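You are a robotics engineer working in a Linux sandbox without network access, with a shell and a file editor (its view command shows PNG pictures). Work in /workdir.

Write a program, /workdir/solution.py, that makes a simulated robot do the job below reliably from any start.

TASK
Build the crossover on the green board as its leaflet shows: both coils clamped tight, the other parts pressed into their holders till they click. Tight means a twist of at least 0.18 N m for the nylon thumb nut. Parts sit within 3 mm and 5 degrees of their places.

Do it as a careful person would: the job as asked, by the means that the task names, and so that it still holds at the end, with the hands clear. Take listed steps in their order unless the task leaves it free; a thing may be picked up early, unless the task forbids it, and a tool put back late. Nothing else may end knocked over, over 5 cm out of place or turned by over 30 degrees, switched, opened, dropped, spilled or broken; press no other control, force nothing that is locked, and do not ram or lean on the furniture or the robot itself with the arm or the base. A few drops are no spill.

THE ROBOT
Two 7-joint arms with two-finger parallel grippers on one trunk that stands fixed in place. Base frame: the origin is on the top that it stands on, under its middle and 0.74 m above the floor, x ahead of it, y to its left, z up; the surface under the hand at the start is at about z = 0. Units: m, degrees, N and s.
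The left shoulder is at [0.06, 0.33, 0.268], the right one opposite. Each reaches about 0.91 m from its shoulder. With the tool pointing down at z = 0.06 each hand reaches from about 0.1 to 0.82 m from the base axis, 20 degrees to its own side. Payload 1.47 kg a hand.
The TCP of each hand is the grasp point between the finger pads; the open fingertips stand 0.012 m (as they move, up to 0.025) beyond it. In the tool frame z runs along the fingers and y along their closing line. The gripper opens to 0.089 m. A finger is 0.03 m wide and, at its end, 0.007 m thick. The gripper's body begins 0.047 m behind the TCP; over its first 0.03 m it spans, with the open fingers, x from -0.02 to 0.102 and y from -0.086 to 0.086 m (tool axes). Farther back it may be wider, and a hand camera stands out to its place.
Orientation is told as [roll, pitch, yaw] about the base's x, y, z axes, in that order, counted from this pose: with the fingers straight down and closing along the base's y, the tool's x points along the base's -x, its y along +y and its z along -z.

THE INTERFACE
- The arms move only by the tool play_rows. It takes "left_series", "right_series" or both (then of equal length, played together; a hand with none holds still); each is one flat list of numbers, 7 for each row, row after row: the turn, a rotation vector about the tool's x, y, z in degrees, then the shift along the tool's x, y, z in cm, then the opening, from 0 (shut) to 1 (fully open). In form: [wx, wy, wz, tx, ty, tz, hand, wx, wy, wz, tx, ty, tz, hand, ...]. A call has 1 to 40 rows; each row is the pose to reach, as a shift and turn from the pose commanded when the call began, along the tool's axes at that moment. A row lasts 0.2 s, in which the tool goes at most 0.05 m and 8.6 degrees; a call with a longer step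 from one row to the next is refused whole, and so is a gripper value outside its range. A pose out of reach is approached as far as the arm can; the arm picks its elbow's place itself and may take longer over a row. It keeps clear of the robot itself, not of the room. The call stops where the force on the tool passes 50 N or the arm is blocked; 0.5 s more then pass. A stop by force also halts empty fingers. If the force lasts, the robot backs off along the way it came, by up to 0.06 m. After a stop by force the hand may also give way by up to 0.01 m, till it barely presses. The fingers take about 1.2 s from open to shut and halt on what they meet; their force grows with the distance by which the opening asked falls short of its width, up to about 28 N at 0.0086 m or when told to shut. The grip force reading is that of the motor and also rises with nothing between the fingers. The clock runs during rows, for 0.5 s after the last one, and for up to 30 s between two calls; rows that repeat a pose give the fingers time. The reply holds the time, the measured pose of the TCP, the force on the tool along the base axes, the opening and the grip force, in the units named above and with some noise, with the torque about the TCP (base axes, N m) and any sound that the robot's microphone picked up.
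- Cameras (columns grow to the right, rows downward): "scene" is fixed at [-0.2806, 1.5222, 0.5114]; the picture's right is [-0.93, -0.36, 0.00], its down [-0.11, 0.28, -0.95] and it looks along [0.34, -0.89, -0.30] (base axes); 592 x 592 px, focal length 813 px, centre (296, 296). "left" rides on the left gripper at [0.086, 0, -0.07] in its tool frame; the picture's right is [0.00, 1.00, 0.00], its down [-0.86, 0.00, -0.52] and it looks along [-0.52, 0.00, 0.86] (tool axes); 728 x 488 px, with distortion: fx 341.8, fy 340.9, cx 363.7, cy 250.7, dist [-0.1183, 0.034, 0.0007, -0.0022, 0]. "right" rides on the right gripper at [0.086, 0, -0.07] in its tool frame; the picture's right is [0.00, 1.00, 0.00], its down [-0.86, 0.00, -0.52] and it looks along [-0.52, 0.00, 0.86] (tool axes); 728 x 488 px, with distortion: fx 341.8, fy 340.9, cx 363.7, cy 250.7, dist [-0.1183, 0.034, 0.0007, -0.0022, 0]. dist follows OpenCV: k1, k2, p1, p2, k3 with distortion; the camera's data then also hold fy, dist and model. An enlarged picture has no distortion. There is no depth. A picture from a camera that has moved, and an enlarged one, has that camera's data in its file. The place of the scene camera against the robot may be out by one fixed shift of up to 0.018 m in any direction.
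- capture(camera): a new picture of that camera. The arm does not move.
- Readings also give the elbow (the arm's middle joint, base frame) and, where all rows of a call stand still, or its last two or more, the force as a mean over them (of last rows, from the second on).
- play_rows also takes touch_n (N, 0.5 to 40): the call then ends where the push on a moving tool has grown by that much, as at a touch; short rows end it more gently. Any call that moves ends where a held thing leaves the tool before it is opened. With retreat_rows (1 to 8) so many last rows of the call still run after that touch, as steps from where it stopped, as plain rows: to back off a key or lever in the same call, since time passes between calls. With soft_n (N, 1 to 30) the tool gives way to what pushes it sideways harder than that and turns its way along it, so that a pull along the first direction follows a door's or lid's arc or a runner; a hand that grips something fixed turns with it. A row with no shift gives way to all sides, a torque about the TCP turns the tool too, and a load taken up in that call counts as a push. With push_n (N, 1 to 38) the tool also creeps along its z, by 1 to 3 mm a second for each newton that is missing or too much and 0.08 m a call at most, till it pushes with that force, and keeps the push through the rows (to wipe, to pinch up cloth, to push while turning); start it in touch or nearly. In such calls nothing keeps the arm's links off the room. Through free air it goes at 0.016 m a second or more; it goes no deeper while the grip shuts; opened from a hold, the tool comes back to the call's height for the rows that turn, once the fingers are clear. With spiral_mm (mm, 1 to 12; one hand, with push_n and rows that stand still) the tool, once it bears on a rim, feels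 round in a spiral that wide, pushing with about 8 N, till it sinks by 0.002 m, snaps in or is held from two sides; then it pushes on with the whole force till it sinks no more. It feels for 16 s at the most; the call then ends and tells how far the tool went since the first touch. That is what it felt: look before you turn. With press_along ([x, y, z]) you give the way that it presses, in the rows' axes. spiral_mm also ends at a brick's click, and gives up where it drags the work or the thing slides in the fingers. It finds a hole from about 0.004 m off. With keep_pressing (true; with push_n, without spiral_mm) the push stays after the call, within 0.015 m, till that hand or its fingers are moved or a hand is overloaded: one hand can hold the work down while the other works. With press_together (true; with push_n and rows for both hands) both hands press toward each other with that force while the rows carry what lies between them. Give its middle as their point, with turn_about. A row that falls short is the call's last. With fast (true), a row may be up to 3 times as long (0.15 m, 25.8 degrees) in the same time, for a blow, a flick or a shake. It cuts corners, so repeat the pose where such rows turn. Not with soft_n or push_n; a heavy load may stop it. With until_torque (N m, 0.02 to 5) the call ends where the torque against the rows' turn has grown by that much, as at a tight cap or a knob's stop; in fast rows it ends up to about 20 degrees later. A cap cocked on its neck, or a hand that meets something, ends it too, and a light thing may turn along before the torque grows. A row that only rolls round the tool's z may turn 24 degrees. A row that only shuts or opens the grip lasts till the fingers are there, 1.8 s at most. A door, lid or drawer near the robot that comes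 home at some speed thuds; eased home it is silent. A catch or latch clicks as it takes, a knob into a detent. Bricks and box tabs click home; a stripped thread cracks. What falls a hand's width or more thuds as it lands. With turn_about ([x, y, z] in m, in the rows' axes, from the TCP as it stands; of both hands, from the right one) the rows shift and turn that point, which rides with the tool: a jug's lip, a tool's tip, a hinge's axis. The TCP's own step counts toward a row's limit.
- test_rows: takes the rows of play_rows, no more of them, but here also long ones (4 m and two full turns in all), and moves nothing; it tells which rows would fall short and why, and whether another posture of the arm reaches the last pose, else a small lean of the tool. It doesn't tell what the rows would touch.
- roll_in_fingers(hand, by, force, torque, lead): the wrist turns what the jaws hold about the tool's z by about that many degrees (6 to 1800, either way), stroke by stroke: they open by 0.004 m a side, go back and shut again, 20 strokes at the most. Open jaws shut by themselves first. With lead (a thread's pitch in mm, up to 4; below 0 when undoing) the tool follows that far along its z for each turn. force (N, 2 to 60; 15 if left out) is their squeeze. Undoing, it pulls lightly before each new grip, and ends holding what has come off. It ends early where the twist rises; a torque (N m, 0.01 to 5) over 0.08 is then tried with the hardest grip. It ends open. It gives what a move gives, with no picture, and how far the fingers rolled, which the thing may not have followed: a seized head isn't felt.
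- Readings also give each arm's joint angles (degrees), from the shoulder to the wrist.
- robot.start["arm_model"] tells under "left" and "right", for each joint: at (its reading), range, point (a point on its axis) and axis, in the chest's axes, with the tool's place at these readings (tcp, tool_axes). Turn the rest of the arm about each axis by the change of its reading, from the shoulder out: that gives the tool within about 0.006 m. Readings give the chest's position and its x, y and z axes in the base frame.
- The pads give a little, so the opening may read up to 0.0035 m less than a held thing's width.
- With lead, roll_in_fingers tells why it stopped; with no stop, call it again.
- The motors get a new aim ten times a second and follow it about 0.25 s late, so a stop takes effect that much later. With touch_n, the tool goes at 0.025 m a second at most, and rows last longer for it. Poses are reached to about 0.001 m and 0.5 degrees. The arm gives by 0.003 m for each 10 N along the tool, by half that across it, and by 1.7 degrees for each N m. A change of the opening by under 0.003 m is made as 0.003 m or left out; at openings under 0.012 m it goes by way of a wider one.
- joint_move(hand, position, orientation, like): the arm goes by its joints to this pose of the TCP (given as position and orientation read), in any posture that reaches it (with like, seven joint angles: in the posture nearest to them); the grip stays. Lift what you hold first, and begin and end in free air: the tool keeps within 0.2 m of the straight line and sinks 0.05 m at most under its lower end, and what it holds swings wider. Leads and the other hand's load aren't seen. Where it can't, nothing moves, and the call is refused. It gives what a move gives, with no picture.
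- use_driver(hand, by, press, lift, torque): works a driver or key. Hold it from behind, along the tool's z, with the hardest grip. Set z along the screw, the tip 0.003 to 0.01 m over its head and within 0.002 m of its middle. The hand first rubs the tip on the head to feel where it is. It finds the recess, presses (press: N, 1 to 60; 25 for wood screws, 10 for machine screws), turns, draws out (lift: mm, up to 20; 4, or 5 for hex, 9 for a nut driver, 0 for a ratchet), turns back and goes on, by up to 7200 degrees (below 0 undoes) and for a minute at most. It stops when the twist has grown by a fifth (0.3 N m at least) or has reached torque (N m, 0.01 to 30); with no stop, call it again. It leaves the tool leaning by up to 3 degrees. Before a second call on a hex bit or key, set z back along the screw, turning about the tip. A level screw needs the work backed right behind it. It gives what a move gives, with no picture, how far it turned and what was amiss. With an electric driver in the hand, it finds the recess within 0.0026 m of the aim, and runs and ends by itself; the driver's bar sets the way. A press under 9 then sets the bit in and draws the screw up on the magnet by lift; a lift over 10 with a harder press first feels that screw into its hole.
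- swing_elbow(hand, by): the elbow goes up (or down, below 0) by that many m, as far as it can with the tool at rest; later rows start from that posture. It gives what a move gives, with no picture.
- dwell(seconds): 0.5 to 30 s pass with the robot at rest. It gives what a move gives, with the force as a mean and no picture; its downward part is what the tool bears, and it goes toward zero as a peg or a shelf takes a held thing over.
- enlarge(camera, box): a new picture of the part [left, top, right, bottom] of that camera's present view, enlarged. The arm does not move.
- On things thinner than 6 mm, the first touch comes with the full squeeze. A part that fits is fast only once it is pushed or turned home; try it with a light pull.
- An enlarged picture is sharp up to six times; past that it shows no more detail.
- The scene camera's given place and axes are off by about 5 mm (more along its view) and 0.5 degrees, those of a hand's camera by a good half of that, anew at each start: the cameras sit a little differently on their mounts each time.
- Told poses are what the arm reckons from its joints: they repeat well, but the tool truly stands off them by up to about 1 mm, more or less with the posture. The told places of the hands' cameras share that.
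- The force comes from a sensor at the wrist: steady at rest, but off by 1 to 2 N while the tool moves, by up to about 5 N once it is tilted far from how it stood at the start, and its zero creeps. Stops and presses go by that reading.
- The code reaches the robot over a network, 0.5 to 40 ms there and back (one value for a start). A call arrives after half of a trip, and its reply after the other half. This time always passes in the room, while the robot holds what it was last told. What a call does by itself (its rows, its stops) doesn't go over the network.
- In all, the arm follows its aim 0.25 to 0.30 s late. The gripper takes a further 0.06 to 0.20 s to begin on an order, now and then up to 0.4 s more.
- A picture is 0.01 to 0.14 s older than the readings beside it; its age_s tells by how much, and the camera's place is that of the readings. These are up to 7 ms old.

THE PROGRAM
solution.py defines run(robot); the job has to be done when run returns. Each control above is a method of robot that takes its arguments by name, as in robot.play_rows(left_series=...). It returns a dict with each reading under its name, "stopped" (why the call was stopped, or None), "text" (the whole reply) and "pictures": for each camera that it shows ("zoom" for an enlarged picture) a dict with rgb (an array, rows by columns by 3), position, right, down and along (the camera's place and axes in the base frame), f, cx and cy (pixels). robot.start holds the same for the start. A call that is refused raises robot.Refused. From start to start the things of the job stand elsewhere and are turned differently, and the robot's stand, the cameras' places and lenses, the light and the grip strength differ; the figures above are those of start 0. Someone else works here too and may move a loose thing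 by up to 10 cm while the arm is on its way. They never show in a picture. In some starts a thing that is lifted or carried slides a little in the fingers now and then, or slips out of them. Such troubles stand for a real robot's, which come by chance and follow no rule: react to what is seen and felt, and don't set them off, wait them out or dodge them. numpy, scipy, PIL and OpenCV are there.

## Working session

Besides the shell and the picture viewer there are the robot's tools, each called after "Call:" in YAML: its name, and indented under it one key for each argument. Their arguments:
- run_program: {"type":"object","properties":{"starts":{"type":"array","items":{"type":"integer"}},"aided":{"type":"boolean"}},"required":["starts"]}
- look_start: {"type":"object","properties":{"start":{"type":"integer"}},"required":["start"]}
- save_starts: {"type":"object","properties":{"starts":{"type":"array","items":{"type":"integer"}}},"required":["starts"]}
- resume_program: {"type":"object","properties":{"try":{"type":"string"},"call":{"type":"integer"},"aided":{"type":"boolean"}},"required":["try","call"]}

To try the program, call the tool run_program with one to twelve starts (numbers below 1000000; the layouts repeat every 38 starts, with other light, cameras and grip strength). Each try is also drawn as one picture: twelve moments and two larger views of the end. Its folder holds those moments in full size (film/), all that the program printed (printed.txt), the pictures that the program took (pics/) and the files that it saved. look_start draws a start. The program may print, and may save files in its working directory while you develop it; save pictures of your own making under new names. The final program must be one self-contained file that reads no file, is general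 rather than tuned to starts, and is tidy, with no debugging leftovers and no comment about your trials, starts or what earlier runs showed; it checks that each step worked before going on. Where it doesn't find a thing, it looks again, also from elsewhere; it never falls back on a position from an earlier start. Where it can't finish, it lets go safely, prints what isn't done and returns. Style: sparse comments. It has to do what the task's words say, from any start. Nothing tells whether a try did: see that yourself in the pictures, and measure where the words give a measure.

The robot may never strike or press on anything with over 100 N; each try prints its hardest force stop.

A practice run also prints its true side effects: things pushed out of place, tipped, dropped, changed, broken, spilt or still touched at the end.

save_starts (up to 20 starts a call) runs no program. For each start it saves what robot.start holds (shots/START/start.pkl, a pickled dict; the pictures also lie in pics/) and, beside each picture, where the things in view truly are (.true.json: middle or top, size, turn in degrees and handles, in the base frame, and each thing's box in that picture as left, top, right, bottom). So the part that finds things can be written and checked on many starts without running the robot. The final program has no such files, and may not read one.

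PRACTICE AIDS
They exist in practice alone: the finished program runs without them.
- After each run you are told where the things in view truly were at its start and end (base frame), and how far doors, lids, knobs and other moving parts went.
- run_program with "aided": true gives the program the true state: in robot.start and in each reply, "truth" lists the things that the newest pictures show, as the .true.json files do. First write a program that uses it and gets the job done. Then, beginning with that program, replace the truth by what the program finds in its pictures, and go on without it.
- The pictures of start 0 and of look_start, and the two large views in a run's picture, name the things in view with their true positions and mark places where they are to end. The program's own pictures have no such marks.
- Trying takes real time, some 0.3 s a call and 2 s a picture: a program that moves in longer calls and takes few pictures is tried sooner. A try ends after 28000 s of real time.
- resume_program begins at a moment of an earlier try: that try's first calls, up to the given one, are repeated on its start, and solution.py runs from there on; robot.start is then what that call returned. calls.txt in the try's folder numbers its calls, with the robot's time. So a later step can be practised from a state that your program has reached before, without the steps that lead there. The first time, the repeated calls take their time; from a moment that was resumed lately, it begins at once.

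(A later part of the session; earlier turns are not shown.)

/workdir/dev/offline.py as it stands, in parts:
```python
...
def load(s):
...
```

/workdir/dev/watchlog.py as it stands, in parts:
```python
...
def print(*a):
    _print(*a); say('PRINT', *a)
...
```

Call:
run_program:
  starts: [381,384,388,390,393,395,396,397]
  aided: false

```text
start 381: the program ran to its end; ended at 1014 s after 408 calls; force stops 0; side effects: none; picture: runs/044_start381/film.png
truly, at the start (base frame, m): large coil middle [0.412, 0.196, 0.014], turned 63.0 degrees; small coil middle [0.344, -0.303, 0.01], turned 62.0 degrees; nylon thumb nut middle [0.331, -0.232, 0.008], turned 147.0 degrees; nylon thumb nut middle [0.226, 0.364, 0.008], turned -178.0 degrees; ceramic resistor middle [0.429, 0.269, 0.007], turned -169.0 degrees; ceramic resistor middle [0.4, -0.224, 0.006], turned 98.0 degrees; terminal plug middle [0.081, -0.203, 0.007], turned -161.0 degrees; terminal plug middle [0.282, 0.272, 0.007], turned 173.0 degrees; film capacitor middle [0.478, -0.236, 0.011], turned 94.0 degrees; film capacitor middle [0.137, -0.124, 0.008], turned -15.0 degrees; round capacitor middle [0.215, -0.24, 0.015], turned -35.0 degrees; round capacitor middle [0.193, 0.223, 0.011], turned 7.0 degrees; crossover leaflet middle [0.601, 0.062, 0.133], turned -98.0 degrees; crossover board middle [0.3, -0.03, 0.035], turned -90.0 degrees
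truly, at the end (base frame, m): large coil middle [0.335, 0.05, 0.035], turned 73.0 degrees; small coil middle [0.342, -0.119, 0.031], turned 136.0 degrees; nylon thumb nut middle [0.335, 0.05, 0.057], turned 153.0 degrees; nylon thumb nut middle [0.342, -0.118, 0.049], turned 68.0 degrees; ceramic resistor middle [0.292, -0.038, 0.031], turned 90.0 degrees; ceramic resistor middle [0.248, -0.038, 0.03], turned 90.0 degrees; terminal plug middle [0.244, -0.118, 0.032], turned 89.0 degrees; terminal plug middle [0.236, 0.058, 0.032], turned 90.0 degrees; film capacitor middle [0.274, 0.048, 0.037], turned 90.0 degrees; film capacitor middle [0.288, -0.116, 0.034], turned 90.0 degrees; round capacitor middle [0.346, -0.018, 0.044], turned -30.0 degrees; round capacitor middle [0.346, -0.066, 0.039], turned 31.0 degrees; window brace middle [0.239, -0.485, 0.047], turned -90.0 degrees; window brace middle [0.291, -0.485, 0.047], turned -90.0 degrees; brace rack middle [0.265, -0.485, 0.014], turned -90.0 degrees; felt pad middle [0.38, -0.535, 0.01], turned 90.0 degrees

start 384: the program ran to its end; ended at 1040 s after 435 calls; force stops 0; side effects: none; picture: runs/044_start384/film.png
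truly, at the start (base frame, m): large coil middle [0.264, 0.195, 0.014], turned 175.0 degrees; small coil middle [0.427, -0.251, 0.01], turned -167.0 degrees; nylon thumb nut middle [0.306, -0.263, 0.008], turned -23.0 degrees; nylon thumb nut middle [0.419, -0.013, 0.008], turned -167.0 degrees; ceramic resistor middle [0.149, 0.182, 0.007], turned -41.0 degrees; ceramic resistor middle [0.245, -0.349, 0.006], turned -81.0 degrees; terminal plug middle [0.365, -0.273, 0.007], turned -115.0 degrees; terminal plug middle [0.251, 0.282, 0.007], turned 34.0 degrees; film capacitor middle [0.135, -0.21, 0.011], turned 85.0 degrees; film capacitor middle [0.116, -0.017, 0.008], turned 19.0 degrees; round capacitor middle [0.175, -0.098, 0.015], turned -30.0 degrees; round capacitor middle [0.404, 0.219, 0.011], turned -31.0 degrees; crossover leaflet middle [0.583, 0.065, 0.133], turned -99.0 degrees; felt pad middle [0.385, -0.44, 0.01], turned 90.0 degrees; window brace middle [0.291, -0.485, 0.047], turned -90.0 degrees; felt pad middle [0.465, -0.495, 0.01], turned 90.0 degrees
truly, at the end (base frame, m): large coil middle [0.335, 0.051, 0.035], turned 178.0 degrees; small coil middle [0.341, -0.117, 0.031], turned -125.0 degrees; nylon thumb nut middle [0.335, 0.05, 0.057], turned 21.0 degrees; nylon thumb nut middle [0.342, -0.118, 0.049], turned 145.0 degrees; ceramic resistor middle [0.292, -0.038, 0.031], turned 90.0 degrees; ceramic resistor middle [0.248, -0.038, 0.03], turned 90.0 degrees; terminal plug middle [0.236, 0.058, 0.032], turned 90.0 degrees; terminal plug middle [0.244, -0.118, 0.032], turned 90.0 degrees; film capacitor middle [0.274, 0.048, 0.037], turned 90.0 degrees; film capacitor middle [0.288, -0.116, 0.034], turned 90.0 degrees; round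 capacitor middle [0.346, -0.017, 0.044], turned 50.0 degrees; round capacitor middle [0.345, -0.065, 0.039], turned 19.0 degrees; window brace middle [0.239, -0.485, 0.047], turned -90.0 degrees; window brace middle [0.291, -0.485, 0.047], turned -90.0 degrees; brace rack middle [0.265, -0.485, 0.014], turned -90.0 degrees; felt pad middle [0.38, -0.535, 0.01], turned 90.0 degrees

start 388: the program ran to its end; ended at 1047 s after 423 calls; force stops 0; side effects: none; picture: runs/044_start388/film.png
truly, at the start (base frame, m): large coil middle [0.309, 0.072, 0.014], turned -83.0 degrees; small coil middle [0.198, -0.308, 0.01], turned -71.0 degrees; nylon thumb nut middle [0.163, -0.224, 0.008], turned 41.0 degrees; nylon thumb nut middle [0.185, 0.217, 0.008], turned 1.0 degrees; ceramic resistor middle [0.472, 0.17, 0.007], turned 66.0 degrees; ceramic resistor middle [0.396, -0.396, 0.006], turned -175.0 degrees; terminal plug middle [0.433, -0.147, 0.007], turned -110.0 degrees; terminal plug middle [0.421, -0.058, 0.007], turned 153.0 degrees; film capacitor middle [0.279, -0.441, 0.011], turned -39.0 degrees; film capacitor middle [0.129, -0.11, 0.008], turned -118.0 degrees; round capacitor middle [0.434, -0.239, 0.015], turned -42.0 degrees; round capacitor middle [0.196, 0.069, 0.011], turned 123.0 degrees; crossover board middle [0.3, -0.13, 0.035], turned -90.0 degrees; crossover leaflet middle [0.597, -0.179, 0.133], turned -89.0 degrees
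truly, at the end (base frame, m): large coil middle [0.334, -0.049, 0.035], turned -108.0 degrees; small coil middle [0.342, -0.217, 0.031], turned 119.0 degrees; nylon thumb nut middle [0.335, -0.049, 0.057], turned 105.0 degrees; nylon thumb nut middle [0.342, -0.217, 0.049], turned -68.0 degrees; ceramic resistor middle [0.292, -0.137, 0.031], turned 90.0 degrees; ceramic resistor middle [0.248, -0.137, 0.03], turned 90.0 degrees; terminal plug middle [0.236, -0.041, 0.032], turned 90.0 degrees; terminal plug middle [0.244, -0.217, 0.032], turned 90.0 degrees; film capacitor middle [0.274, -0.051, 0.037], turned 90.0 degrees; film capacitor middle [0.288, -0.215, 0.034], turned 90.0 degrees; round capacitor middle [0.346, -0.117, 0.044], turned 40.0 degrees; round capacitor middle [0.346, -0.165, 0.039], turned 20.0 degrees; window brace middle [0.239, -0.585, 0.047], turned -90.0 degrees; window brace middle [0.291, -0.585, 0.047], turned -90.0 degrees; brace rack middle [0.265, -0.585, 0.014], turned -90.0 degrees; felt pad middle [0.385, -0.54, 0.01], turned 90.0 degrees
R1: the fingers did not close on the white resistor

start 390: the program ran to its end; ended at 993 s after 407 calls; force stops 0; side effects: none; picture: runs/044_start390/film.png
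truly, at the start (base frame, m): large coil middle [0.116, 0.182, 0.014], turned -160.0 degrees; small coil middle [0.399, -0.242, 0.01], turned 175.0 degrees; nylon thumb nut middle [0.221, -0.284, 0.008], turned -55.0 degrees; nylon thumb nut middle [0.099, 0.103, 0.008], turned 109.0 degrees; ceramic resistor middle [0.287, 0.238, 0.007], turned 45.0 degrees; ceramic resistor middle [0.413, -0.335, 0.006], turned -102.0 degrees; terminal plug middle [0.234, -0.397, 0.007], turned -171.0 degrees; terminal plug middle [0.503, 0.258, 0.007], turned -75.0 degrees; film capacitor middle [0.302, -0.289, 0.011], turned 44.0 degrees; film capacitor middle [0.485, 0.157, 0.008], turned 120.0 degrees; round capacitor middle [0.223, -0.229, 0.015], turned 83.0 degrees; round capacitor middle [0.196, 0.198, 0.011], turned -3.0 degrees; crossover leaflet middle [0.588, -0.116, 0.133], turned -87.0 degrees; crossover board middle [0.3, -0.03, 0.035], turned -90.0 degrees; felt pad middle [0.385, -0.44, 0.01], turned 90.0 degrees; window brace middle [0.291, -0.485, 0.047], turned -90.0 degrees
truly, at the end (base frame, m): small coil middle [0.341, -0.117, 0.031], turned -159.0 degrees; ceramic resistor middle [0.248, -0.037, 0.03], turned 90.0 degrees; terminal plug middle [0.244, -0.117, 0.032], turned 90.0 degrees; film capacitor middle [0.288, -0.115, 0.034], turned 90.0 degrees; round capacitor middle [0.346, -0.065, 0.039], turned 32.0 degrees; window brace middle [0.239, -0.485, 0.047], turned -90.0 degrees; window brace middle [0.291, -0.485, 0.047], turned -90.0 degrees; brace rack middle [0.265, -0.485, 0.014], turned -90.0 degrees; felt pad middle [0.38, -0.535, 0.01], turned 90.0 degrees; small speaker cabinet middle [0.28, -0.76, 0.05], turned -90.0 degrees; felt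 pad middle [0.385, -0.44, 0.01], turned 90.0 degrees
OUT: the plug slipped out of the right hand

start 393: the program ran to its end; ended at 1020 s after 410 calls; force stops 0; side effects: none; picture: runs/044_start393/film.png
truly, at the start (base frame, m): large coil middle [0.344, 0.245, 0.014], turned -82.0 degrees; small coil middle [0.299, -0.365, 0.01], turned 92.0 degrees; nylon thumb nut middle [0.343, -0.462, 0.008], turned -101.0 degrees; nylon thumb nut middle [0.354, 0.108, 0.008], turned -24.0 degrees; ceramic resistor middle [0.513, 0.123, 0.007], turned 36.0 degrees; ceramic resistor middle [0.221, -0.401, 0.006], turned 37.0 degrees; terminal plug middle [0.425, -0.117, 0.007], turned -22.0 degrees; terminal plug middle [0.256, 0.161, 0.007], turned -86.0 degrees; film capacitor middle [0.198, -0.321, 0.011], turned 87.0 degrees; film capacitor middle [0.042, 0.116, 0.008], turned -109.0 degrees; round capacitor middle [0.172, -0.035, 0.015], turned -104.0 degrees; round capacitor middle [0.179, -0.121, 0.011], turned -57.0 degrees; crossover board middle [0.3, -0.13, 0.035], turned -90.0 degrees; crossover leaflet middle [0.597, -0.175, 0.133], turned -97.0 degrees
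truly, at the end (base frame, m): large coil middle [0.335, -0.05, 0.035], turned -148.0 degrees; small coil middle [0.341, -0.219, 0.031], turned 138.0 degrees; nylon thumb nut middle [0.335, -0.05, 0.057], turned -99.0 degrees; nylon thumb nut middle [0.342, -0.218, 0.049], turned -52.0 degrees; ceramic resistor middle [0.292, -0.138, 0.031], turned 90.0 degrees; ceramic resistor middle [0.248, -0.138, 0.03], turned 90.0 degrees; terminal plug middle [0.244, -0.218, 0.032], turned 90.0 degrees; terminal plug middle [0.236, -0.042, 0.032], turned 90.0 degrees; film capacitor middle [0.274, -0.052, 0.037], turned 90.0 degrees; film capacitor middle [0.288, -0.216, 0.034], turned 90.0 degrees; round capacitor middle [0.345, -0.118, 0.044], turned -15.0 degrees; round capacitor middle [0.346, -0.166, 0.039], turned 22.0 degrees; window brace middle [0.239, -0.585, 0.047], turned -90.0 degrees; window brace middle [0.291, -0.585, 0.047], turned -90.0 degrees; brace rack middle [0.265, -0.585, 0.014], turned -90.0 degrees; felt pad middle [0.385, -0.54, 0.01], turned 90.0 degrees

start 395: the program ran to its end; ended at 940 s after 350 calls; force stops 0; side effects: none; picture: runs/044_start395/film.png
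truly, at the start (base frame, m): large coil middle [0.333, 0.378, 0.014], turned -90.0 degrees; small coil middle [0.446, -0.215, 0.01], turned -84.0 degrees; nylon thumb nut middle [0.442, -0.125, 0.008], turned 92.0 degrees; nylon thumb nut middle [0.209, 0.161, 0.008], turned -58.0 degrees; ceramic resistor middle [0.399, 0.267, 0.007], turned -144.0 degrees; ceramic resistor middle [0.359, -0.274, 0.006], turned 124.0 degrees; terminal plug middle [0.416, -0.329, 0.007], turned 11.0 degrees; terminal plug middle [0.263, 0.3, 0.007], turned -148.0 degrees; film capacitor middle [0.105, -0.003, 0.011], turned -71.0 degrees; film capacitor middle [0.158, -0.064, 0.008], turned 6.0 degrees; round capacitor middle [0.498, -0.283, 0.015], turned -161.0 degrees; round capacitor middle [0.43, 0.348, 0.011], turned -48.0 degrees; crossover leaflet middle [0.599, -0.013, 0.133], turned -86.0 degrees; crossover board middle [0.3, -0.03, 0.035], turned -90.0 degrees; felt pad middle [0.385, -0.44, 0.01], turned 90.0 degrees; window brace middle [0.291, -0.485, 0.047], turned -90.0 degrees
truly, at the end (base frame, m): large coil middle [0.335, 0.051, 0.035], turned 166.0 degrees; small coil middle [0.343, -0.117, 0.031], turned -98.0 degrees; nylon thumb nut middle [0.335, 0.051, 0.057], turned 100.0 degrees; nylon thumb nut middle [0.342, -0.117, 0.049], turned -43.0 degrees; ceramic resistor middle [0.292, -0.037, 0.031], turned 90.0 degrees; ceramic resistor middle [0.248, -0.037, 0.03], turned 90.0 degrees; terminal plug middle [0.244, -0.117, 0.032], turned 90.0 degrees; terminal plug middle [0.236, 0.059, 0.032], turned 90.0 degrees; film capacitor middle [0.274, 0.049, 0.037], turned 90.0 degrees; film capacitor middle [0.288, -0.115, 0.034], turned 90.0 degrees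; round capacitor middle [0.346, -0.017, 0.044], turned -39.0 degrees; round capacitor middle [0.346, -0.065, 0.039], turned 20.0 degrees; window brace middle [0.239, -0.485, 0.047], turned -90.0 degrees; window brace middle [0.291, -0.485, 0.047], turned -90.0 degrees; brace rack middle [0.265, -0.485, 0.014], turned -90.0 degrees; felt pad middle [0.38, -0.535, 0.01], turned 90.0 degrees

start 396: the program ran to its end; ended at 1123 s after 467 calls; force stops 0; side effects: none; picture: runs/044_start396/film.png
truly, at the start (base frame, m): large coil middle [0.551, 0.377, 0.014], turned -61.0 degrees; small coil middle [0.413, -0.236, 0.01], turned 116.0 degrees; nylon thumb nut middle [0.115, -0.037, 0.008], turned -76.0 degrees; nylon thumb nut middle [0.341, 0.22, 0.008], turned 130.0 degrees; ceramic resistor middle [0.205, 0.346, 0.007], turned 133.0 degrees; ceramic resistor middle [0.1, -0.108, 0.006], turned -145.0 degrees; terminal plug middle [0.418, 0.009, 0.007], turned -58.0 degrees; terminal plug middle [0.174, 0.018, 0.007], turned -6.0 degrees; film capacitor middle [0.223, -0.221, 0.011], turned 106.0 degrees; film capacitor middle [0.093, 0.156, 0.008], turned 62.0 degrees; round capacitor middle [0.53, -0.2, 0.015], turned 110.0 degrees; round capacitor middle [0.242, 0.184, 0.011], turned 54.0 degrees; crossover leaflet middle [0.585, 0.084, 0.133], turned -84.0 degrees; crossover board middle [0.3, 0.02, 0.035], turned -90.0 degrees; driver cover middle [0.29, 0.775, 0.022], turned -90.0 degrees
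truly, at the end (base frame, m): large coil middle [0.335, 0.099, 0.035], turned -124.0 degrees; small coil middle [0.342, -0.068, 0.031], turned 80.0 degrees; nylon thumb nut middle [0.342, -0.068, 0.049], turned -47.0 degrees; nylon thumb nut middle [0.335, 0.1, 0.057], turned 96.0 degrees; ceramic resistor middle [0.292, 0.012, 0.031], turned 90.0 degrees; ceramic resistor middle [0.248, 0.012, 0.03], turned 90.0 degrees; terminal plug middle [0.236, 0.108, 0.032], turned 90.0 degrees; terminal plug middle [0.244, -0.068, 0.032], turned 91.0 degrees; film capacitor middle [0.274, 0.098, 0.037], turned 90.0 degrees; film capacitor middle [0.288, -0.066, 0.034], turned -90.0 degrees; round capacitor middle [0.345, 0.032, 0.044], turned -9.0 degrees; round capacitor middle [0.346, -0.016, 0.039], turned 31.0 degrees; window brace middle [0.239, -0.435, 0.047], turned -90.0 degrees; window brace middle [0.291, -0.435, 0.047], turned -90.0 degrees; small speaker cabinet middle [0.28, -0.71, 0.05], turned -90.0 degrees; brace rack middle [0.265, -0.435, 0.014], turned -90.0 degrees
OUT: the fingers did not close on the plug
C4: the yellow capacitor slipped out of the right hand

start 397: the program ran to its end; ended at 1041 s after 433 calls; force stops 0; side effects: none; picture: runs/044_start397/film.png
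truly, at the start (base frame, m): large coil middle [0.297, 0.176, 0.014], turned 43.0 degrees; small coil middle [0.408, -0.277, 0.01], turned -155.0 degrees; nylon thumb nut middle [0.271, -0.436, 0.008], turned -36.0 degrees; nylon thumb nut middle [0.016, 0.131, 0.008], turned 147.0 degrees; ceramic resistor middle [0.431, 0.142, 0.007], turned 65.0 degrees; ceramic resistor middle [0.182, -0.326, 0.006], turned 40.0 degrees; terminal plug middle [0.14, -0.049, 0.007], turned 118.0 degrees; terminal plug middle [0.207, 0.143, 0.007], turned 0.0 degrees; film capacitor middle [0.065, -0.115, 0.011], turned 149.0 degrees; film capacitor middle [0.493, 0.255, 0.008], turned -169.0 degrees; round capacitor middle [0.35, -0.394, 0.015], turned 115.0 degrees; round capacitor middle [0.07, 0.124, 0.011], turned -84.0 degrees; crossover leaflet middle [0.596, -0.021, 0.133], turned -81.0 degrees; crossover board middle [0.3, -0.08, 0.035], turned -90.0 degrees; driver cover middle [0.29, 0.675, 0.022], turned -90.0 degrees
truly, at the end (base frame, m): large coil middle [0.336, 0.0, 0.035], turned 49.0 degrees; small coil middle [0.342, -0.167, 0.031], turned -129.0 degrees; nylon thumb nut middle [0.335, 0.0, 0.057], turned -39.0 degrees; nylon thumb nut middle [0.342, -0.168, 0.049], turned 129.0 degrees; ceramic resistor middle [0.292, -0.088, 0.031], turned 89.0 degrees; ceramic resistor middle [0.248, -0.088, 0.03], turned 89.0 degrees; terminal plug middle [0.244, -0.168, 0.032], turned 90.0 degrees; terminal plug middle [0.236, 0.008, 0.032], turned 90.0 degrees; film capacitor middle [0.274, -0.002, 0.037], turned 90.0 degrees; film capacitor middle [0.288, -0.166, 0.034], turned 90.0 degrees; round capacitor middle [0.346, -0.068, 0.044], turned -20.0 degrees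; round capacitor middle [0.346, -0.116, 0.039], turned 32.0 degrees; window brace middle [0.239, -0.535, 0.047], turned -90.0 degrees; window brace middle [0.291, -0.535, 0.047], turned -90.0 degrees; brace rack middle [0.265, -0.535, 0.014], turned -90.0 degrees; felt pad middle [0.38, -0.585, 0.01], turned 90.0 degrees
```

```bash
cd /workdir; python3 - <<'E'
import glob,json,cv2,numpy as np
fs=[]
for s in (390,396):
    p=sorted(glob.glob(f'runs/044_start{s}/pics/*.png'))
    print(s,[(f.split('/')[-1][:-4],np.round(json.load(open(f[:-4]+'.json'))['position'],2).tolist()) for f in p[-22:]])
E
```

```text
390 [('282_left', [0.21, -0.06, 0.35]), ('290_left', [0.24, -0.03, 0.21]), ('302_right', [0.24, -0.22, 0.18]), ('311_right', [0.32, -0.08, 0.12]), ('312_left', [0.21, -0.06, 0.35]), ('321_left', [0.27, 0.13, 0.21]), ('332_right', [0.39, 0.11, 0.18]), ('343_right', [0.32, -0.09, 0.11]), ('344_left', [0.21, -0.06, 0.35]), ('352_left', [0.29, -0.03, 0.21]), ('363_right', [0.17, -0.22, 0.2]), ('370_right', [0.17, -0.22, 0.2]), ('378_right', [0.26, 0.15, 0.18]), ('388_right', [0.32, -0.08, 0.11]), ('389_left', [0.2, -0.06, 0.36]), ('397_left', [0.29, -0.08, 0.23]), ('407_left', [0.2, 0.08, 0.16]), ('413_left', [0.2, 0.08, 0.16]), ('421_left', [0.41, 0.17, 0.18]), ('431_left', [0.34, 0.05, 0.11]), ('432_right', [0.22, 0.05, 0.35]), ('441_right', [0.32, 0.02, 0.22])]
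396 [('338_left', [0.22, -0.05, 0.35]), ('346_left', [0.27, 0.18, 0.21]), ('357_right', [0.05, 0.18, 0.2]), ('363_right', [0.05, 0.18, 0.2]), ('372_right', [0.23, -0.2, 0.18]), ('384_left', [0.41, -0.2, 0.27]), ('390_right', [0.19, -0.07, 0.18]), ('399_right', [0.34, -0.05, 0.11]), ('400_left', [0.22, -0.05, 0.35]), ('408_left', [0.29, 0.02, 0.22]), ('420_right', [0.5, -0.12, 0.18]), ('426_right', [0.5, -0.12, 0.18]), ('434_right', [0.39, -0.13, 0.18]), ('444_right', [0.34, -0.05, 0.11]), ('445_left', [0.22, -0.05, 0.36]), ('454_left', [0.32, -0.05, 0.23]), ('466_right', [0.28, 0.27, 0.18]), ('472_right', [0.29, 0.28, 0.18]), ('483_left', [0.37, -0.3, 0.18]), ('493_left', [0.32, 0.08, 0.11]), ('494_right', [0.21, 0.05, 0.35]), ('502_right', [0.32, 0.07, 0.22])]
```

View /workdir/runs/044_start390/film.png

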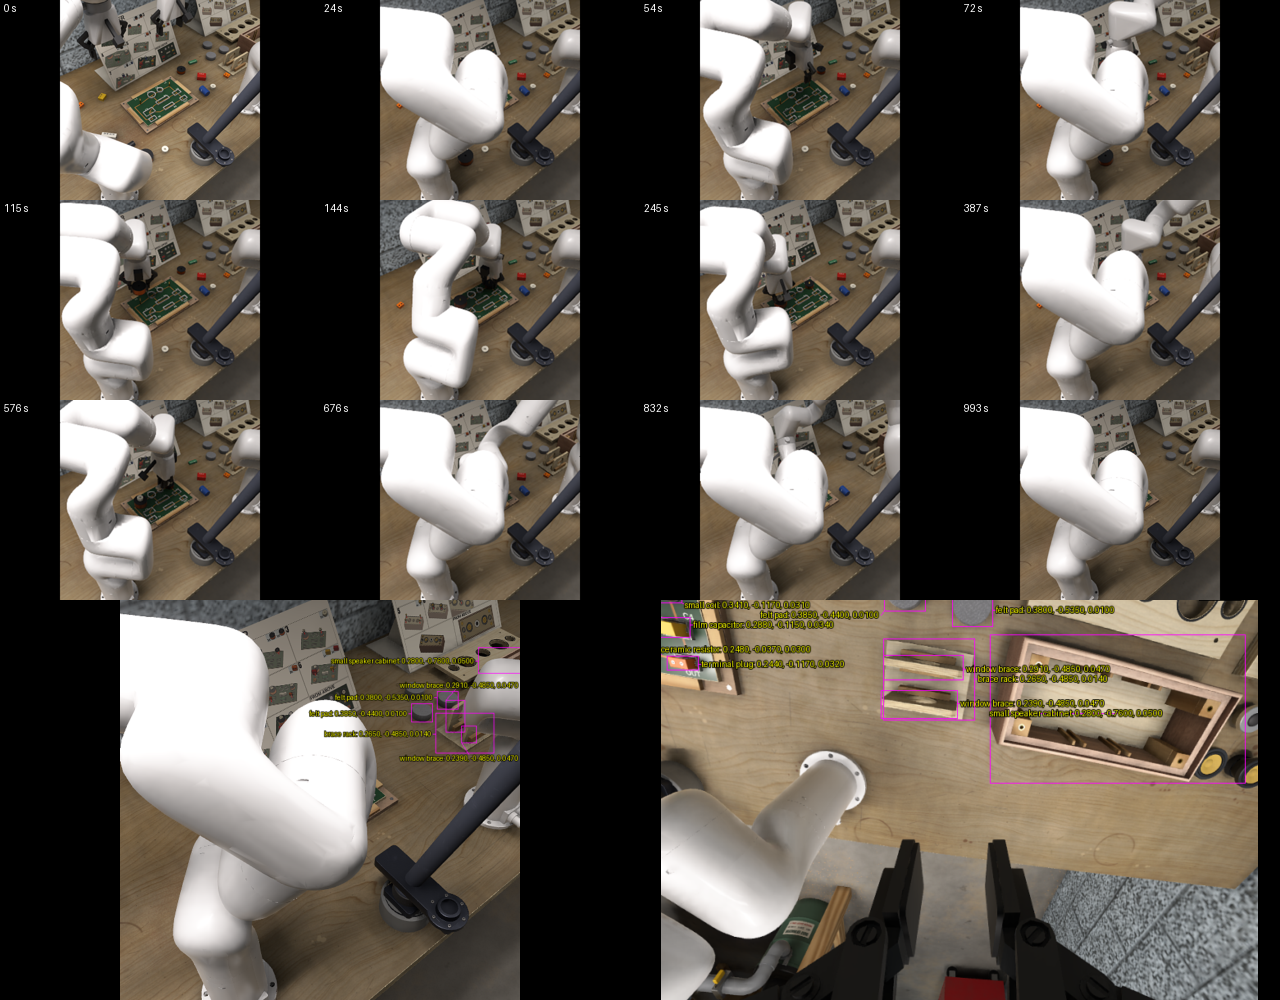

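```bash
cd /workdir; python3 - <<'E'
import cv2,numpy as np
P=lambda s,n:f'runs/044_start{s}/pics/{n}.png'
fs=[P(390,'397_left'),P(390,'441_right'),P(396,'390_right'),P(396,'502_right')]
a=[]
for f in fs:
    im=cv2.imread(f); cv2.putText(im,f[14:17]+' '+f.split('/')[-1][:-4],(4,16),0,.55,(0,0,255),2); a.append(im)
cv2.imwrite('view/a.jpg',np.vstack([np.hstack(a[i:i+2]) for i in (0,2)]),[1,92])
E
```

```text
(no output)
```

View /workdir/view/a.jpg

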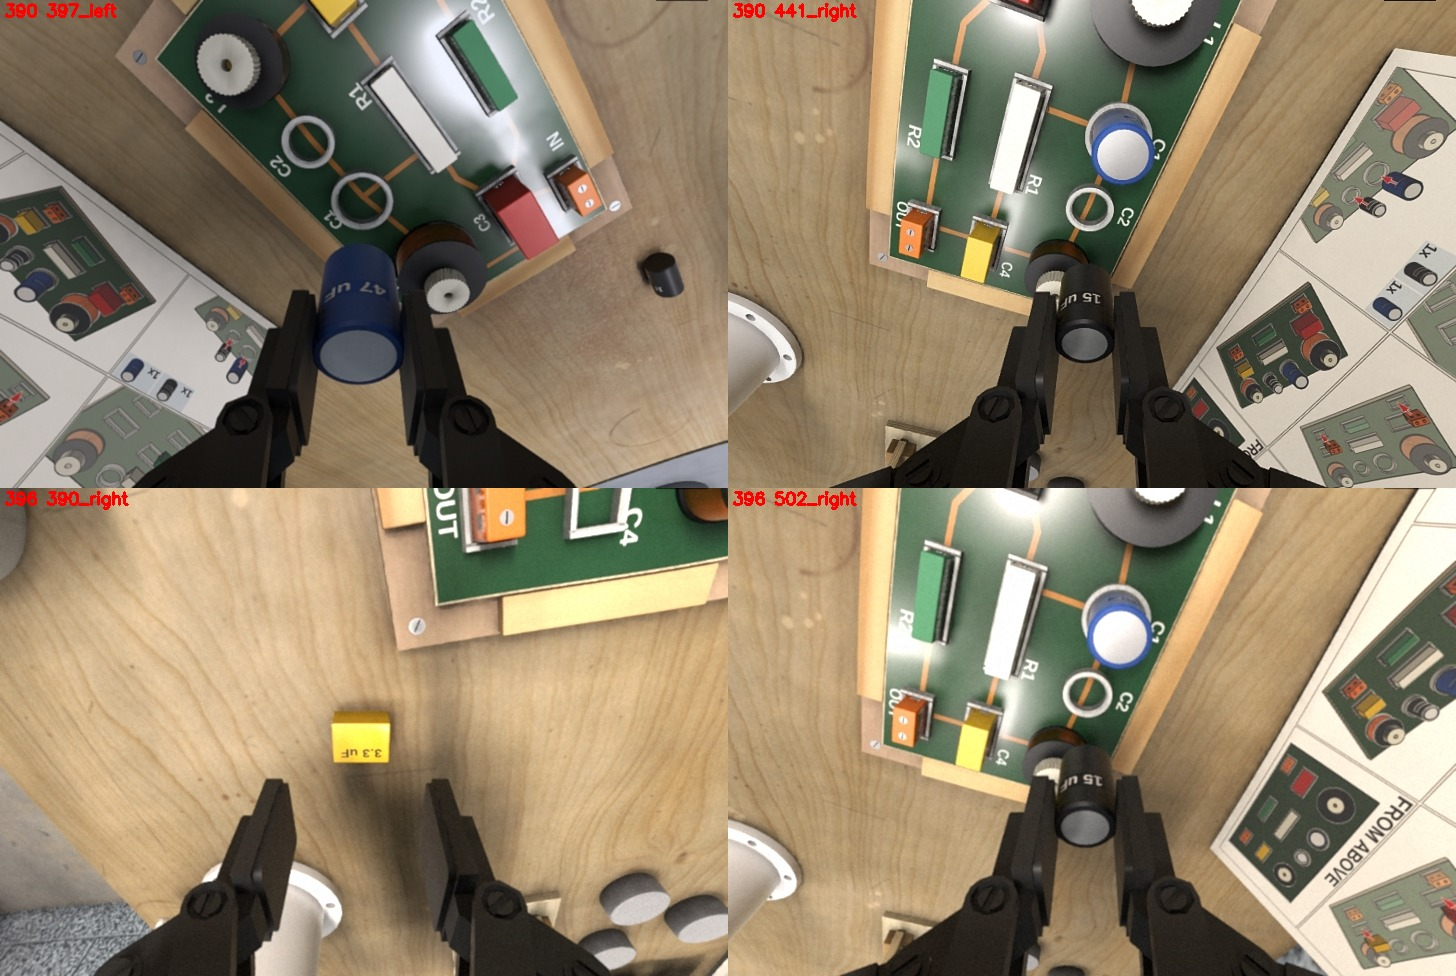

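Call:
run_program:
  starts: [398,399,400,401,402,403,404]
  aided: false

```text
start 398: the program ran to its end; ended at 1033 s after 409 calls; force stops 0; side effects: none; picture: runs/045_start398/film.png
truly, at the start (base frame, m): large coil middle [0.398, 0.128, 0.014], turned -168.0 degrees; small coil middle [0.29, -0.39, 0.01], turned -105.0 degrees; nylon thumb nut middle [0.46, 0.01, 0.008], turned 15.0 degrees; nylon thumb nut middle [0.009, 0.117, 0.008], turned 15.0 degrees; ceramic resistor middle [0.299, 0.104, 0.007], turned 29.0 degrees; ceramic resistor middle [0.098, -0.123, 0.006], turned 98.0 degrees; terminal plug middle [0.137, -0.034, 0.007], turned -61.0 degrees; terminal plug middle [0.304, 0.283, 0.007], turned -156.0 degrees; film capacitor middle [0.129, -0.256, 0.011], turned 90.0 degrees; film capacitor middle [0.251, 0.223, 0.008], turned -133.0 degrees; round capacitor middle [0.348, -0.264, 0.015], turned -88.0 degrees; round capacitor middle [0.341, 0.206, 0.011], turned 16.0 degrees; crossover leaflet middle [0.614, -0.101, 0.133], turned -87.0 degrees; crossover board middle [0.3, -0.08, 0.035], turned -90.0 degrees
truly, at the end (base frame, m): large coil middle [0.335, 0.0, 0.035], turned -142.0 degrees; small coil middle [0.342, -0.167, 0.031], turned -58.0 degrees; nylon thumb nut middle [0.335, 0.0, 0.057], turned -14.0 degrees; nylon thumb nut middle [0.342, -0.168, 0.049], turned -108.0 degrees; ceramic resistor middle [0.292, -0.088, 0.031], turned 90.0 degrees; ceramic resistor middle [0.248, -0.088, 0.03], turned 90.0 degrees; terminal plug middle [0.236, 0.008, 0.032], turned 90.0 degrees; terminal plug middle [0.244, -0.168, 0.032], turned 90.0 degrees; film capacitor middle [0.274, -0.002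, 0.037], turned 91.0 degrees; film capacitor middle [0.288, -0.166, 0.034], turned 90.0 degrees; round capacitor middle [0.346, -0.068, 0.044], turned 130.0 degrees; round capacitor middle [0.346, -0.116, 0.039], turned -49.0 degrees; window brace middle [0.239, -0.535, 0.047], turned -90.0 degrees; window brace middle [0.291, -0.535, 0.047], turned -90.0 degrees; brace rack middle [0.265, -0.535, 0.014], turned -90.0 degrees; felt pad middle [0.38, -0.585, 0.01], turned 90.0 degrees
L2: the small coil slipped out of the right hand
R1: the fingers did not close on the white resistor
C2: the black capacitor slipped out of the left hand

start 399: the program ran to its end; ended at 1061 s after 429 calls; force stops 0; side effects: none; picture: runs/045_start399/film.png
truly, at the start (base frame, m): large coil middle [0.356, 0.259, 0.014], turned -137.0 degrees; small coil middle [0.344, -0.125, 0.01], turned -21.0 degrees; nylon thumb nut middle [0.052, -0.182, 0.008], turned -50.0 degrees; nylon thumb nut middle [0.283, 0.45, 0.008], turned 38.0 degrees; ceramic resistor middle [0.523, 0.336, 0.007], turned 4.0 degrees; ceramic resistor middle [0.433, -0.094, 0.006], turned 71.0 degrees; terminal plug middle [0.158, -0.178, 0.007], turned 40.0 degrees; terminal plug middle [0.375, 0.354, 0.007], turned 70.0 degrees; film capacitor middle [0.123, 0.047, 0.011], turned -21.0 degrees; film capacitor middle [0.441, 0.299, 0.008], turned 124.0 degrees; round capacitor middle [0.435, 0.06, 0.015], turned -72.0 degrees; round capacitor middle [0.201, 0.231, 0.011], turned -96.0 degrees; crossover leaflet middle [0.604, 0.037, 0.133], turned -96.0 degrees; crossover board middle [0.3, 0.07, 0.035], turned -90.0 degrees
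truly, at the end (base frame, m): large coil middle [0.335, 0.149, 0.035], turned -160.0 degrees; small coil middle [0.343, -0.019, 0.031], turned -15.0 degrees; nylon thumb nut middle [0.335, 0.15, 0.057], turned -88.0 degrees; nylon thumb nut middle [0.342, -0.018, 0.049], turned -1.0 degrees; ceramic resistor middle [0.292, 0.062, 0.031], turned 90.0 degrees; ceramic resistor middle [0.248, 0.062, 0.03], turned 90.0 degrees; terminal plug middle [0.244, -0.018, 0.032], turned 90.0 degrees; terminal plug middle [0.236, 0.157, 0.032], turned 90.0 degrees; film capacitor middle [0.274, 0.148, 0.037], turned 90.0 degrees; film capacitor middle [0.288, -0.016, 0.034], turned 90.0 degrees; round capacitor middle [0.346, 0.082, 0.044], turned 146.0 degrees; round capacitor middle [0.346, 0.034, 0.039], turned -44.0 degrees; small speaker cabinet middle [0.28, -0.66, 0.05], turned -90.0 degrees; window brace middle [0.239, -0.385, 0.047], turned -90.0 degrees; window brace middle [0.291, -0.385, 0.047], turned -90.0 degrees; brace rack middle [0.265, -0.385, 0.014], turned -90.0 degrees
L1: the fingers did not close on the thumb nut

start 400: the program ran to its end; ended at 1003 s after 411 calls; force stops 0; side effects: none; picture: runs/045_start400/film.png
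truly, at the start (base frame, m): large coil middle [0.421, 0.264, 0.014], turned -47.0 degrees; small coil middle [0.439, 0.049, 0.01], turned -164.0 degrees; nylon thumb nut middle [0.396, -0.22, 0.008], turned -2.0 degrees; nylon thumb nut middle [0.43, 0.112, 0.008], turned 152.0 degrees; ceramic resistor middle [0.341, 0.374, 0.007], turned 78.0 degrees; ceramic resistor middle [0.103, -0.074, 0.006], turned -20.0 degrees; terminal plug middle [0.028, -0.206, 0.007], turned -170.0 degrees; terminal plug middle [0.337, 0.476, 0.007], turned 90.0 degrees; film capacitor middle [0.336, -0.1, 0.011], turned 155.0 degrees; film capacitor middle [0.175, 0.335, 0.008], turned -24.0 degrees; round capacitor middle [0.417, -0.026, 0.015], turned -72.0 degrees; round capacitor middle [0.337, 0.294, 0.011], turned 101.0 degrees; crossover leaflet middle [0.598, 0.059, 0.133], turned -85.0 degrees; crossover board middle [0.3, 0.07, 0.035], turned -90.0 degrees
truly, at the end (base frame, m): large coil middle [0.334, 0.151, 0.035], turned -109.0 degrees; small coil middle [0.342, -0.018, 0.031], turned 162.0 degrees; nylon thumb nut middle [0.342, -0.018, 0.049], turned -55.0 degrees; nylon thumb nut middle [0.335, 0.15, 0.057], turned 133.0 degrees; ceramic resistor middle [0.292, 0.062, 0.031], turned 90.0 degrees; ceramic resistor middle [0.248, 0.062, 0.03], turned 90.0 degrees; terminal plug middle [0.244, -0.018, 0.032], turned 90.0 degrees; terminal plug middle [0.236, 0.158, 0.032], turned 90.0 degrees; film capacitor middle [0.274, 0.148, 0.037], turned 90.0 degrees; film capacitor middle [0.288, -0.016, 0.034], turned 90.0 degrees; round capacitor middle [0.345, 0.082, 0.044], turned 50.0 degrees; round capacitor middle [0.345, 0.035, 0.039], turned 21.0 degrees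; small speaker cabinet middle [0.28, -0.66, 0.05], turned -90.0 degrees; window brace middle [0.239, -0.385, 0.047], turned -90.0 degrees; window brace middle [0.291, -0.385, 0.047], turned -90.0 degrees; brace rack middle [0.265, -0.385, 0.014], turned -90.0 degrees
L1: the fingers did not close on the large coil

start 401: the program ran to its end; ended at 1092 s after 442 calls; force stops 0; side effects: none; picture: runs/045_start401/film.png
truly, at the start (base frame, m): large coil middle [0.286, 0.148, 0.014], turned 15.0 degrees; small coil middle [0.442, -0.091, 0.01], turned 1.0 degrees; nylon thumb nut middle [0.094, -0.196, 0.008], turned 17.0 degrees; nylon thumb nut middle [0.375, 0.306, 0.008], turned 176.0 degrees; ceramic resistor middle [0.319, 0.231, 0.007], turned -176.0 degrees; ceramic resistor middle [0.281, -0.251, 0.006], turned 78.0 degrees; terminal plug middle [0.169, -0.132, 0.007], turned 83.0 degrees; terminal plug middle [0.466, 0.111, 0.007], turned 161.0 degrees; film capacitor middle [0.156, 0.233, 0.008], turned 106.0 degrees; round capacitor middle [0.382, -0.256, 0.015], turned 30.0 degrees; round capacitor middle [0.134, -0.055, 0.011], turned 81.0 degrees; crossover board middle [0.3, -0.08, 0.035], turned -90.0 degrees; crossover leaflet middle [0.601, 0.032, 0.133], turned -91.0 degrees; driver cover middle [0.29, 0.675, 0.022], turned -90.0 degrees
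truly, at the end (base frame, m): large coil middle [0.335, 0.0, 0.035], turned -1.0 degrees; small coil middle [0.342, -0.167, 0.031], turned -33.0 degrees; nylon thumb nut middle [0.342, -0.168, 0.049], turned -57.0 degrees; nylon thumb nut middle [0.335, 0.0, 0.057], turned 148.0 degrees; ceramic resistor middle [0.292, -0.088, 0.031], turned 90.0 degrees; ceramic resistor middle [0.248, -0.088, 0.03], turned 90.0 degrees; terminal plug middle [0.236, 0.008, 0.032], turned 90.0 degrees; terminal plug middle [0.244, -0.168, 0.032], turned 90.0 degrees; film capacitor middle [0.274, -0.002, 0.037], turned 90.0 degrees; film capacitor middle [0.288, -0.166, 0.034], turned 90.0 degrees; round capacitor middle [0.346, -0.068, 0.044], turned 40.0 degrees; round capacitor middle [0.346, -0.116, 0.039], turned -29.0 degrees; window brace middle [0.239, -0.535, 0.047], turned -90.0 degrees; window brace middle [0.291, -0.535, 0.047], turned -90.0 degrees; brace rack middle [0.265, -0.535, 0.014], turned -90.0 degrees; felt pad middle [0.38, -0.585, 0.01], turned 90.0 degrees
IN: the plug slipped out of the left hand

start 402: the program ran to its end; ended at 1046 s after 428 calls; force stops 0; side effects: none; picture: runs/045_start402/film.png
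truly, at the start (base frame, m): large coil middle [0.322, 0.024, 0.014], turned -49.0 degrees; small coil middle [0.377, -0.362, 0.01], turned 104.0 degrees; nylon thumb nut middle [0.196, -0.347, 0.008], turned 21.0 degrees; nylon thumb nut middle [0.201, 0.134, 0.008], turned 67.0 degrees; ceramic resistor middle [0.333, 0.214, 0.007], turned 129.0 degrees; ceramic resistor middle [0.273, -0.473, 0.006], turned 86.0 degrees; terminal plug middle [0.466, -0.193, 0.007], turned -66.0 degrees; terminal plug middle [0.185, 0.047, 0.007], turned -117.0 degrees; film capacitor middle [0.446, -0.287, 0.011], turned 5.0 degrees; film capacitor middle [0.444, 0.113, 0.008], turned -66.0 degrees; round capacitor middle [0.378, -0.446, 0.015], turned 35.0 degrees; round capacitor middle [0.12, 0.026, 0.011], turned -123.0 degrees; crossover board middle [0.3, -0.18, 0.035], turned -90.0 degrees; crossover leaflet middle [0.617, -0.164, 0.133], turned -89.0 degrees
truly, at the end (base frame, m): large coil middle [0.335, -0.099, 0.035], turned -73.0 degrees; small coil middle [0.341, -0.269, 0.031], turned -116.0 degrees; nylon thumb nut middle [0.342, -0.268, 0.049], turned 178.0 degrees; nylon thumb nut middle [0.335, -0.1, 0.057], turned 18.0 degrees; ceramic resistor middle [0.292, -0.188, 0.031], turned 90.0 degrees; ceramic resistor middle [0.248, -0.188, 0.03], turned 90.0 degrees; terminal plug middle [0.244, -0.268, 0.032], turned 90.0 degrees; terminal plug middle [0.236, -0.092, 0.032], turned 90.0 degrees; film capacitor middle [0.274, -0.102, 0.037], turned 90.0 degrees; film capacitor middle [0.288, -0.266, 0.034], turned 90.0 degrees; round capacitor middle [0.346, -0.168, 0.044], turned -68.0 degrees; round capacitor middle [0.346, -0.216, 0.039], turned -11.0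 degrees; window brace middle [0.239, -0.635, 0.047], turned -90.0 degrees; window brace middle [0.291, -0.635, 0.047], turned -90.0 degrees; brace rack middle [0.265, -0.635, 0.014], turned -90.0 degrees; felt pad middle [0.385, -0.59, 0.01], turned 90.0 degrees
C3: the red capacitor slipped out of the right hand
C3: the red capacitor slipped out of the right hand

start 403: the program ran to its end; ended at 1054 s after 409 calls; force stops 0; side effects: none; picture: runs/045_start403/film.png
truly, at the start (base frame, m): large coil middle [0.223, 0.055, 0.014], turned -179.0 degrees; small coil middle [0.429, -0.42, 0.01], turned -131.0 degrees; nylon thumb nut middle [0.128, -0.422, 0.008], turned 67.0 degrees; nylon thumb nut middle [0.235, 0.251, 0.008], turned 47.0 degrees; ceramic resistor middle [0.384, 0.116, 0.007], turned -164.0 degrees; ceramic resistor middle [0.43, -0.278, 0.006], turned 128.0 degrees; terminal plug middle [0.341, -0.345, 0.007], turned -89.0 degrees; terminal plug middle [0.288, 0.106, 0.007], turned -110.0 degrees; film capacitor middle [0.254, -0.337, 0.011], turned -82.0 degrees; film capacitor middle [0.24, 0.145, 0.008], turned -179.0 degrees; round capacitor middle [0.334, -0.466, 0.015], turned 156.0 degrees; round capacitor middle [0.496, 0.056, 0.011], turned 173.0 degrees; crossover leaflet middle [0.598, -0.207, 0.133], turned -93.0 degrees; crossover board middle [0.3, -0.13, 0.035], turned -90.0 degrees; felt pad middle [0.385, -0.54, 0.01], turned 90.0 degrees
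truly, at the end (base frame, m): large coil middle [0.334, -0.051, 0.035], turned 165.0 degrees; small coil middle [0.342, -0.218, 0.031], turned -125.0 degrees; nylon thumb nut middle [0.342, -0.218, 0.049], turned 107.0 degrees; nylon thumb nut middle [0.335, -0.05, 0.057], turned -17.0 degrees; ceramic resistor middle [0.292, -0.138, 0.031], turned 90.0 degrees; ceramic resistor middle [0.248, -0.138, 0.03], turned 90.0 degrees; terminal plug middle [0.244, -0.218, 0.032], turned 90.0 degrees; terminal plug middle [0.236, -0.042, 0.032], turned 90.0 degrees; film capacitor middle [0.274, -0.052, 0.037], turned 90.0 degrees; film capacitor middle [0.288, -0.216, 0.034], turned 90.0 degrees; round capacitor middle [0.346, -0.118, 0.044], turned -40.0 degrees; round capacitor middle [0.346, -0.166, 0.039], turned -21.0 degrees; window brace middle [0.239, -0.585, 0.047], turned -90.0 degrees; window brace middle [0.291, -0.585, 0.047], turned -90.0 degrees; brace rack middle [0.265, -0.585, 0.014], turned -90.0 degrees; driver cover middle [0.29, 0.625, 0.022], turned -90.0 degrees

start 404: the program ran to its end; ended at 1066 s after 452 calls; force stops 0; side effects: none; picture: runs/045_start404/film.png
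truly, at the start (base frame, m): large coil middle [0.383, 0.542, 0.014], turned -6.0 degrees; small coil middle [0.115, 0.003, 0.01], turned 16.0 degrees; nylon thumb nut middle [0.247, -0.011, 0.008], turned -153.0 degrees; nylon thumb nut middle [0.291, 0.524, 0.008], turned -44.0 degrees; ceramic resistor middle [0.457, 0.346, 0.007], turned 92.0 degrees; ceramic resistor middle [0.306, -0.075, 0.006], turned -152.0 degrees; terminal plug middle [0.159, 0.101, 0.007], turned -60.0 degrees; terminal plug middle [0.338, 0.36, 0.007], turned 111.0 degrees; film capacitor middle [0.1, -0.069, 0.011], turned 107.0 degrees; film capacitor middle [0.21, 0.421, 0.008], turned -90.0 degrees; round capacitor middle [0.158, 0.213, 0.015], turned 145.0 degrees; round capacitor middle [0.16, 0.438, 0.011], turned 107.0 degrees; crossover leaflet middle [0.607, 0.115, 0.133], turned -94.0 degrees; crossover board middle [0.3, 0.17, 0.035], turned -90.0 degrees; felt pad middle [0.385, -0.24, 0.01], turned 90.0 degrees; felt pad middle [0.465, -0.295, 0.01], turned 90.0 degrees
truly, at the end (base frame, m): large coil middle [0.335, 0.249, 0.035], turned -61.0 degrees; nylon thumb nut middle [0.335, 0.25, 0.057], turned -108.0 degrees; ceramic resistor middle [0.292, 0.162, 0.031], turned 90.0 degrees; ceramic resistor middle [0.248, 0.162, 0.03], turned 90.0 degrees; terminal plug middle [0.236, 0.258, 0.032], turned 90.0 degrees; film capacitor middle [0.274, 0.248, 0.037], turned 90.0 degrees; round capacitor middle [0.346, 0.182, 0.044], turned 20.0 degrees; round capacitor middle [0.345, 0.134, 0.039], turned 7.0 degrees; small speaker cabinet middle [0.28, -0.56, 0.05], turned -90.0 degrees; small baffle middle [0.45, -0.56, 0.028], turned -90.0 degrees; window brace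 middle [0.239, -0.285, 0.047], turned -90.0 degrees; window brace middle [0.291, -0.285, 0.047], turned -90.0 degrees
L2: the fingers did not close on the thumb nut
```

```bash
cd /workdir; python3 - <<'E'
import glob,json,cv2,numpy as np
for s,n in ((404,8),(402,26)):
    p=sorted(glob.glob(f'runs/045_start{s}/pics/*.png'))
    print(s,[(f.split('/')[-1][:-4],np.round(json.load(open(f[:-4]+'.json'))['position'],2).tolist()) for f in p[-n:]])
E
```

```text
404 [('427_right', [0.22, 0.13, 0.36]), ('435_right', [0.31, 0.26, 0.23]), ('446_left', [0.27, 0.47, 0.16]), ('453_left', [0.27, 0.47, 0.16]), ('463_left', [0.54, -0.15, 0.18]), ('474_left', [0.34, 0.13, 0.11]), ('475_right', [0.22, 0.13, 0.35]), ('483_right', [0.31, 0.22, 0.22])]
402 [('268_right', [0.22, -0.01, 0.35]), ('282_right', [0.24, -0.35, 0.21]), ('291_right', [0.44, -0.19, 0.18]), ('300_right', [0.53, -0.29, 0.27]), ('304_right', [0.44, -0.19, 0.18]), ('314_right', [0.51, -0.28, 0.27]), ('317_right', [0.35, -0.27, 0.18]), ('323_right', [0.35, -0.27, 0.18]), ('332_right', [0.25, 0.26, 0.18]), ('343_right', [0.34, -0.13, 0.12]), ('344_left', [0.22, -0.13, 0.35]), ('352_left', [0.28, -0.01, 0.21]), ('365_right', [0.54, 0.16, 0.18]), ('377_right', [0.32, -0.15, 0.11]), ('378_left', [0.21, -0.11, 0.35]), ('387_left', [0.29, -0.18, 0.21]), ('398_right', [0.32, -0.37, 0.18]), ('409_right', [0.34, -0.13, 0.11]), ('410_left', [0.22, -0.13, 0.36]), ('419_left', [0.27, -0.21, 0.23]), ('428_left', [0.21, -0.04, 0.16]), ('434_left', [0.22, -0.04, 0.16]), ('442_left', [0.45, 0.01, 0.18]), ('451_left', [0.34, -0.01, 0.11]), ('452_right', [0.22, -0.01, 0.35]), ('461_right', [0.34, -0.13, 0.23])]
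```

```bash
cd /workdir; python3 - <<'E'
import cv2,numpy as np
P=lambda s,n:f'runs/045_start{s}/pics/{n}.png'
fs=[P(404,'435_right'),P(404,'483_right'),P(402,'291_right'),P(402,'300_right'),P(402,'304_right'),P(402,'314_right')]
a=[]
for f in fs:
    im=cv2.resize(cv2.imread(f),(485,325),interpolation=cv2.INTER_AREA); cv2.putText(im,f[14:17]+' '+f.split('/')[-1][:-4],(4,16),0,.55,(0,0,255),2); a.append(im)
cv2.imwrite('view/a.jpg',np.vstack([np.hstack(a[i:i+3]) for i in (0,3)]),[1,92])
E
sed -n 255,290p runs/045_start402/calls.txt | tr '\n' ';'
```

```text
255 774.6 s play_rows;256 776.6 s play_rows;257 777.7 s play_rows;258 778.4 s play_rows;259 781.2 s joint_move;260 783.2 s play_rows;261 783.2 s capture;262 786.1 s joint_move;263 787.5 s play_rows;264 787.5 s capture;265 788.0 s test_rows;266 788.8 s play_rows;267 792.7 s play_rows;268 794.6 s play_rows;269 795.8 s play_rows;270 798.0 s joint_move;271 798.8 s play_rows;272 801.1 s joint_move;273 803.0 s play_rows;274 803.0 s capture;275 808.3 s joint_move;276 809.8 s play_rows;277 809.8 s capture;278 810.2 s test_rows;279 811.0 s play_rows;280 815.0 s play_rows;281 816.3 s play_rows;282 817.5 s play_rows;283 817.6 s capture;284 821.1 s joint_move;285 822.9 s play_rows;286 825.9 s play_rows;287 827.1 s play_rows;288 828.2 s play_rows;289 830.9 s joint_move;290 832.1 s play_rows;
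```

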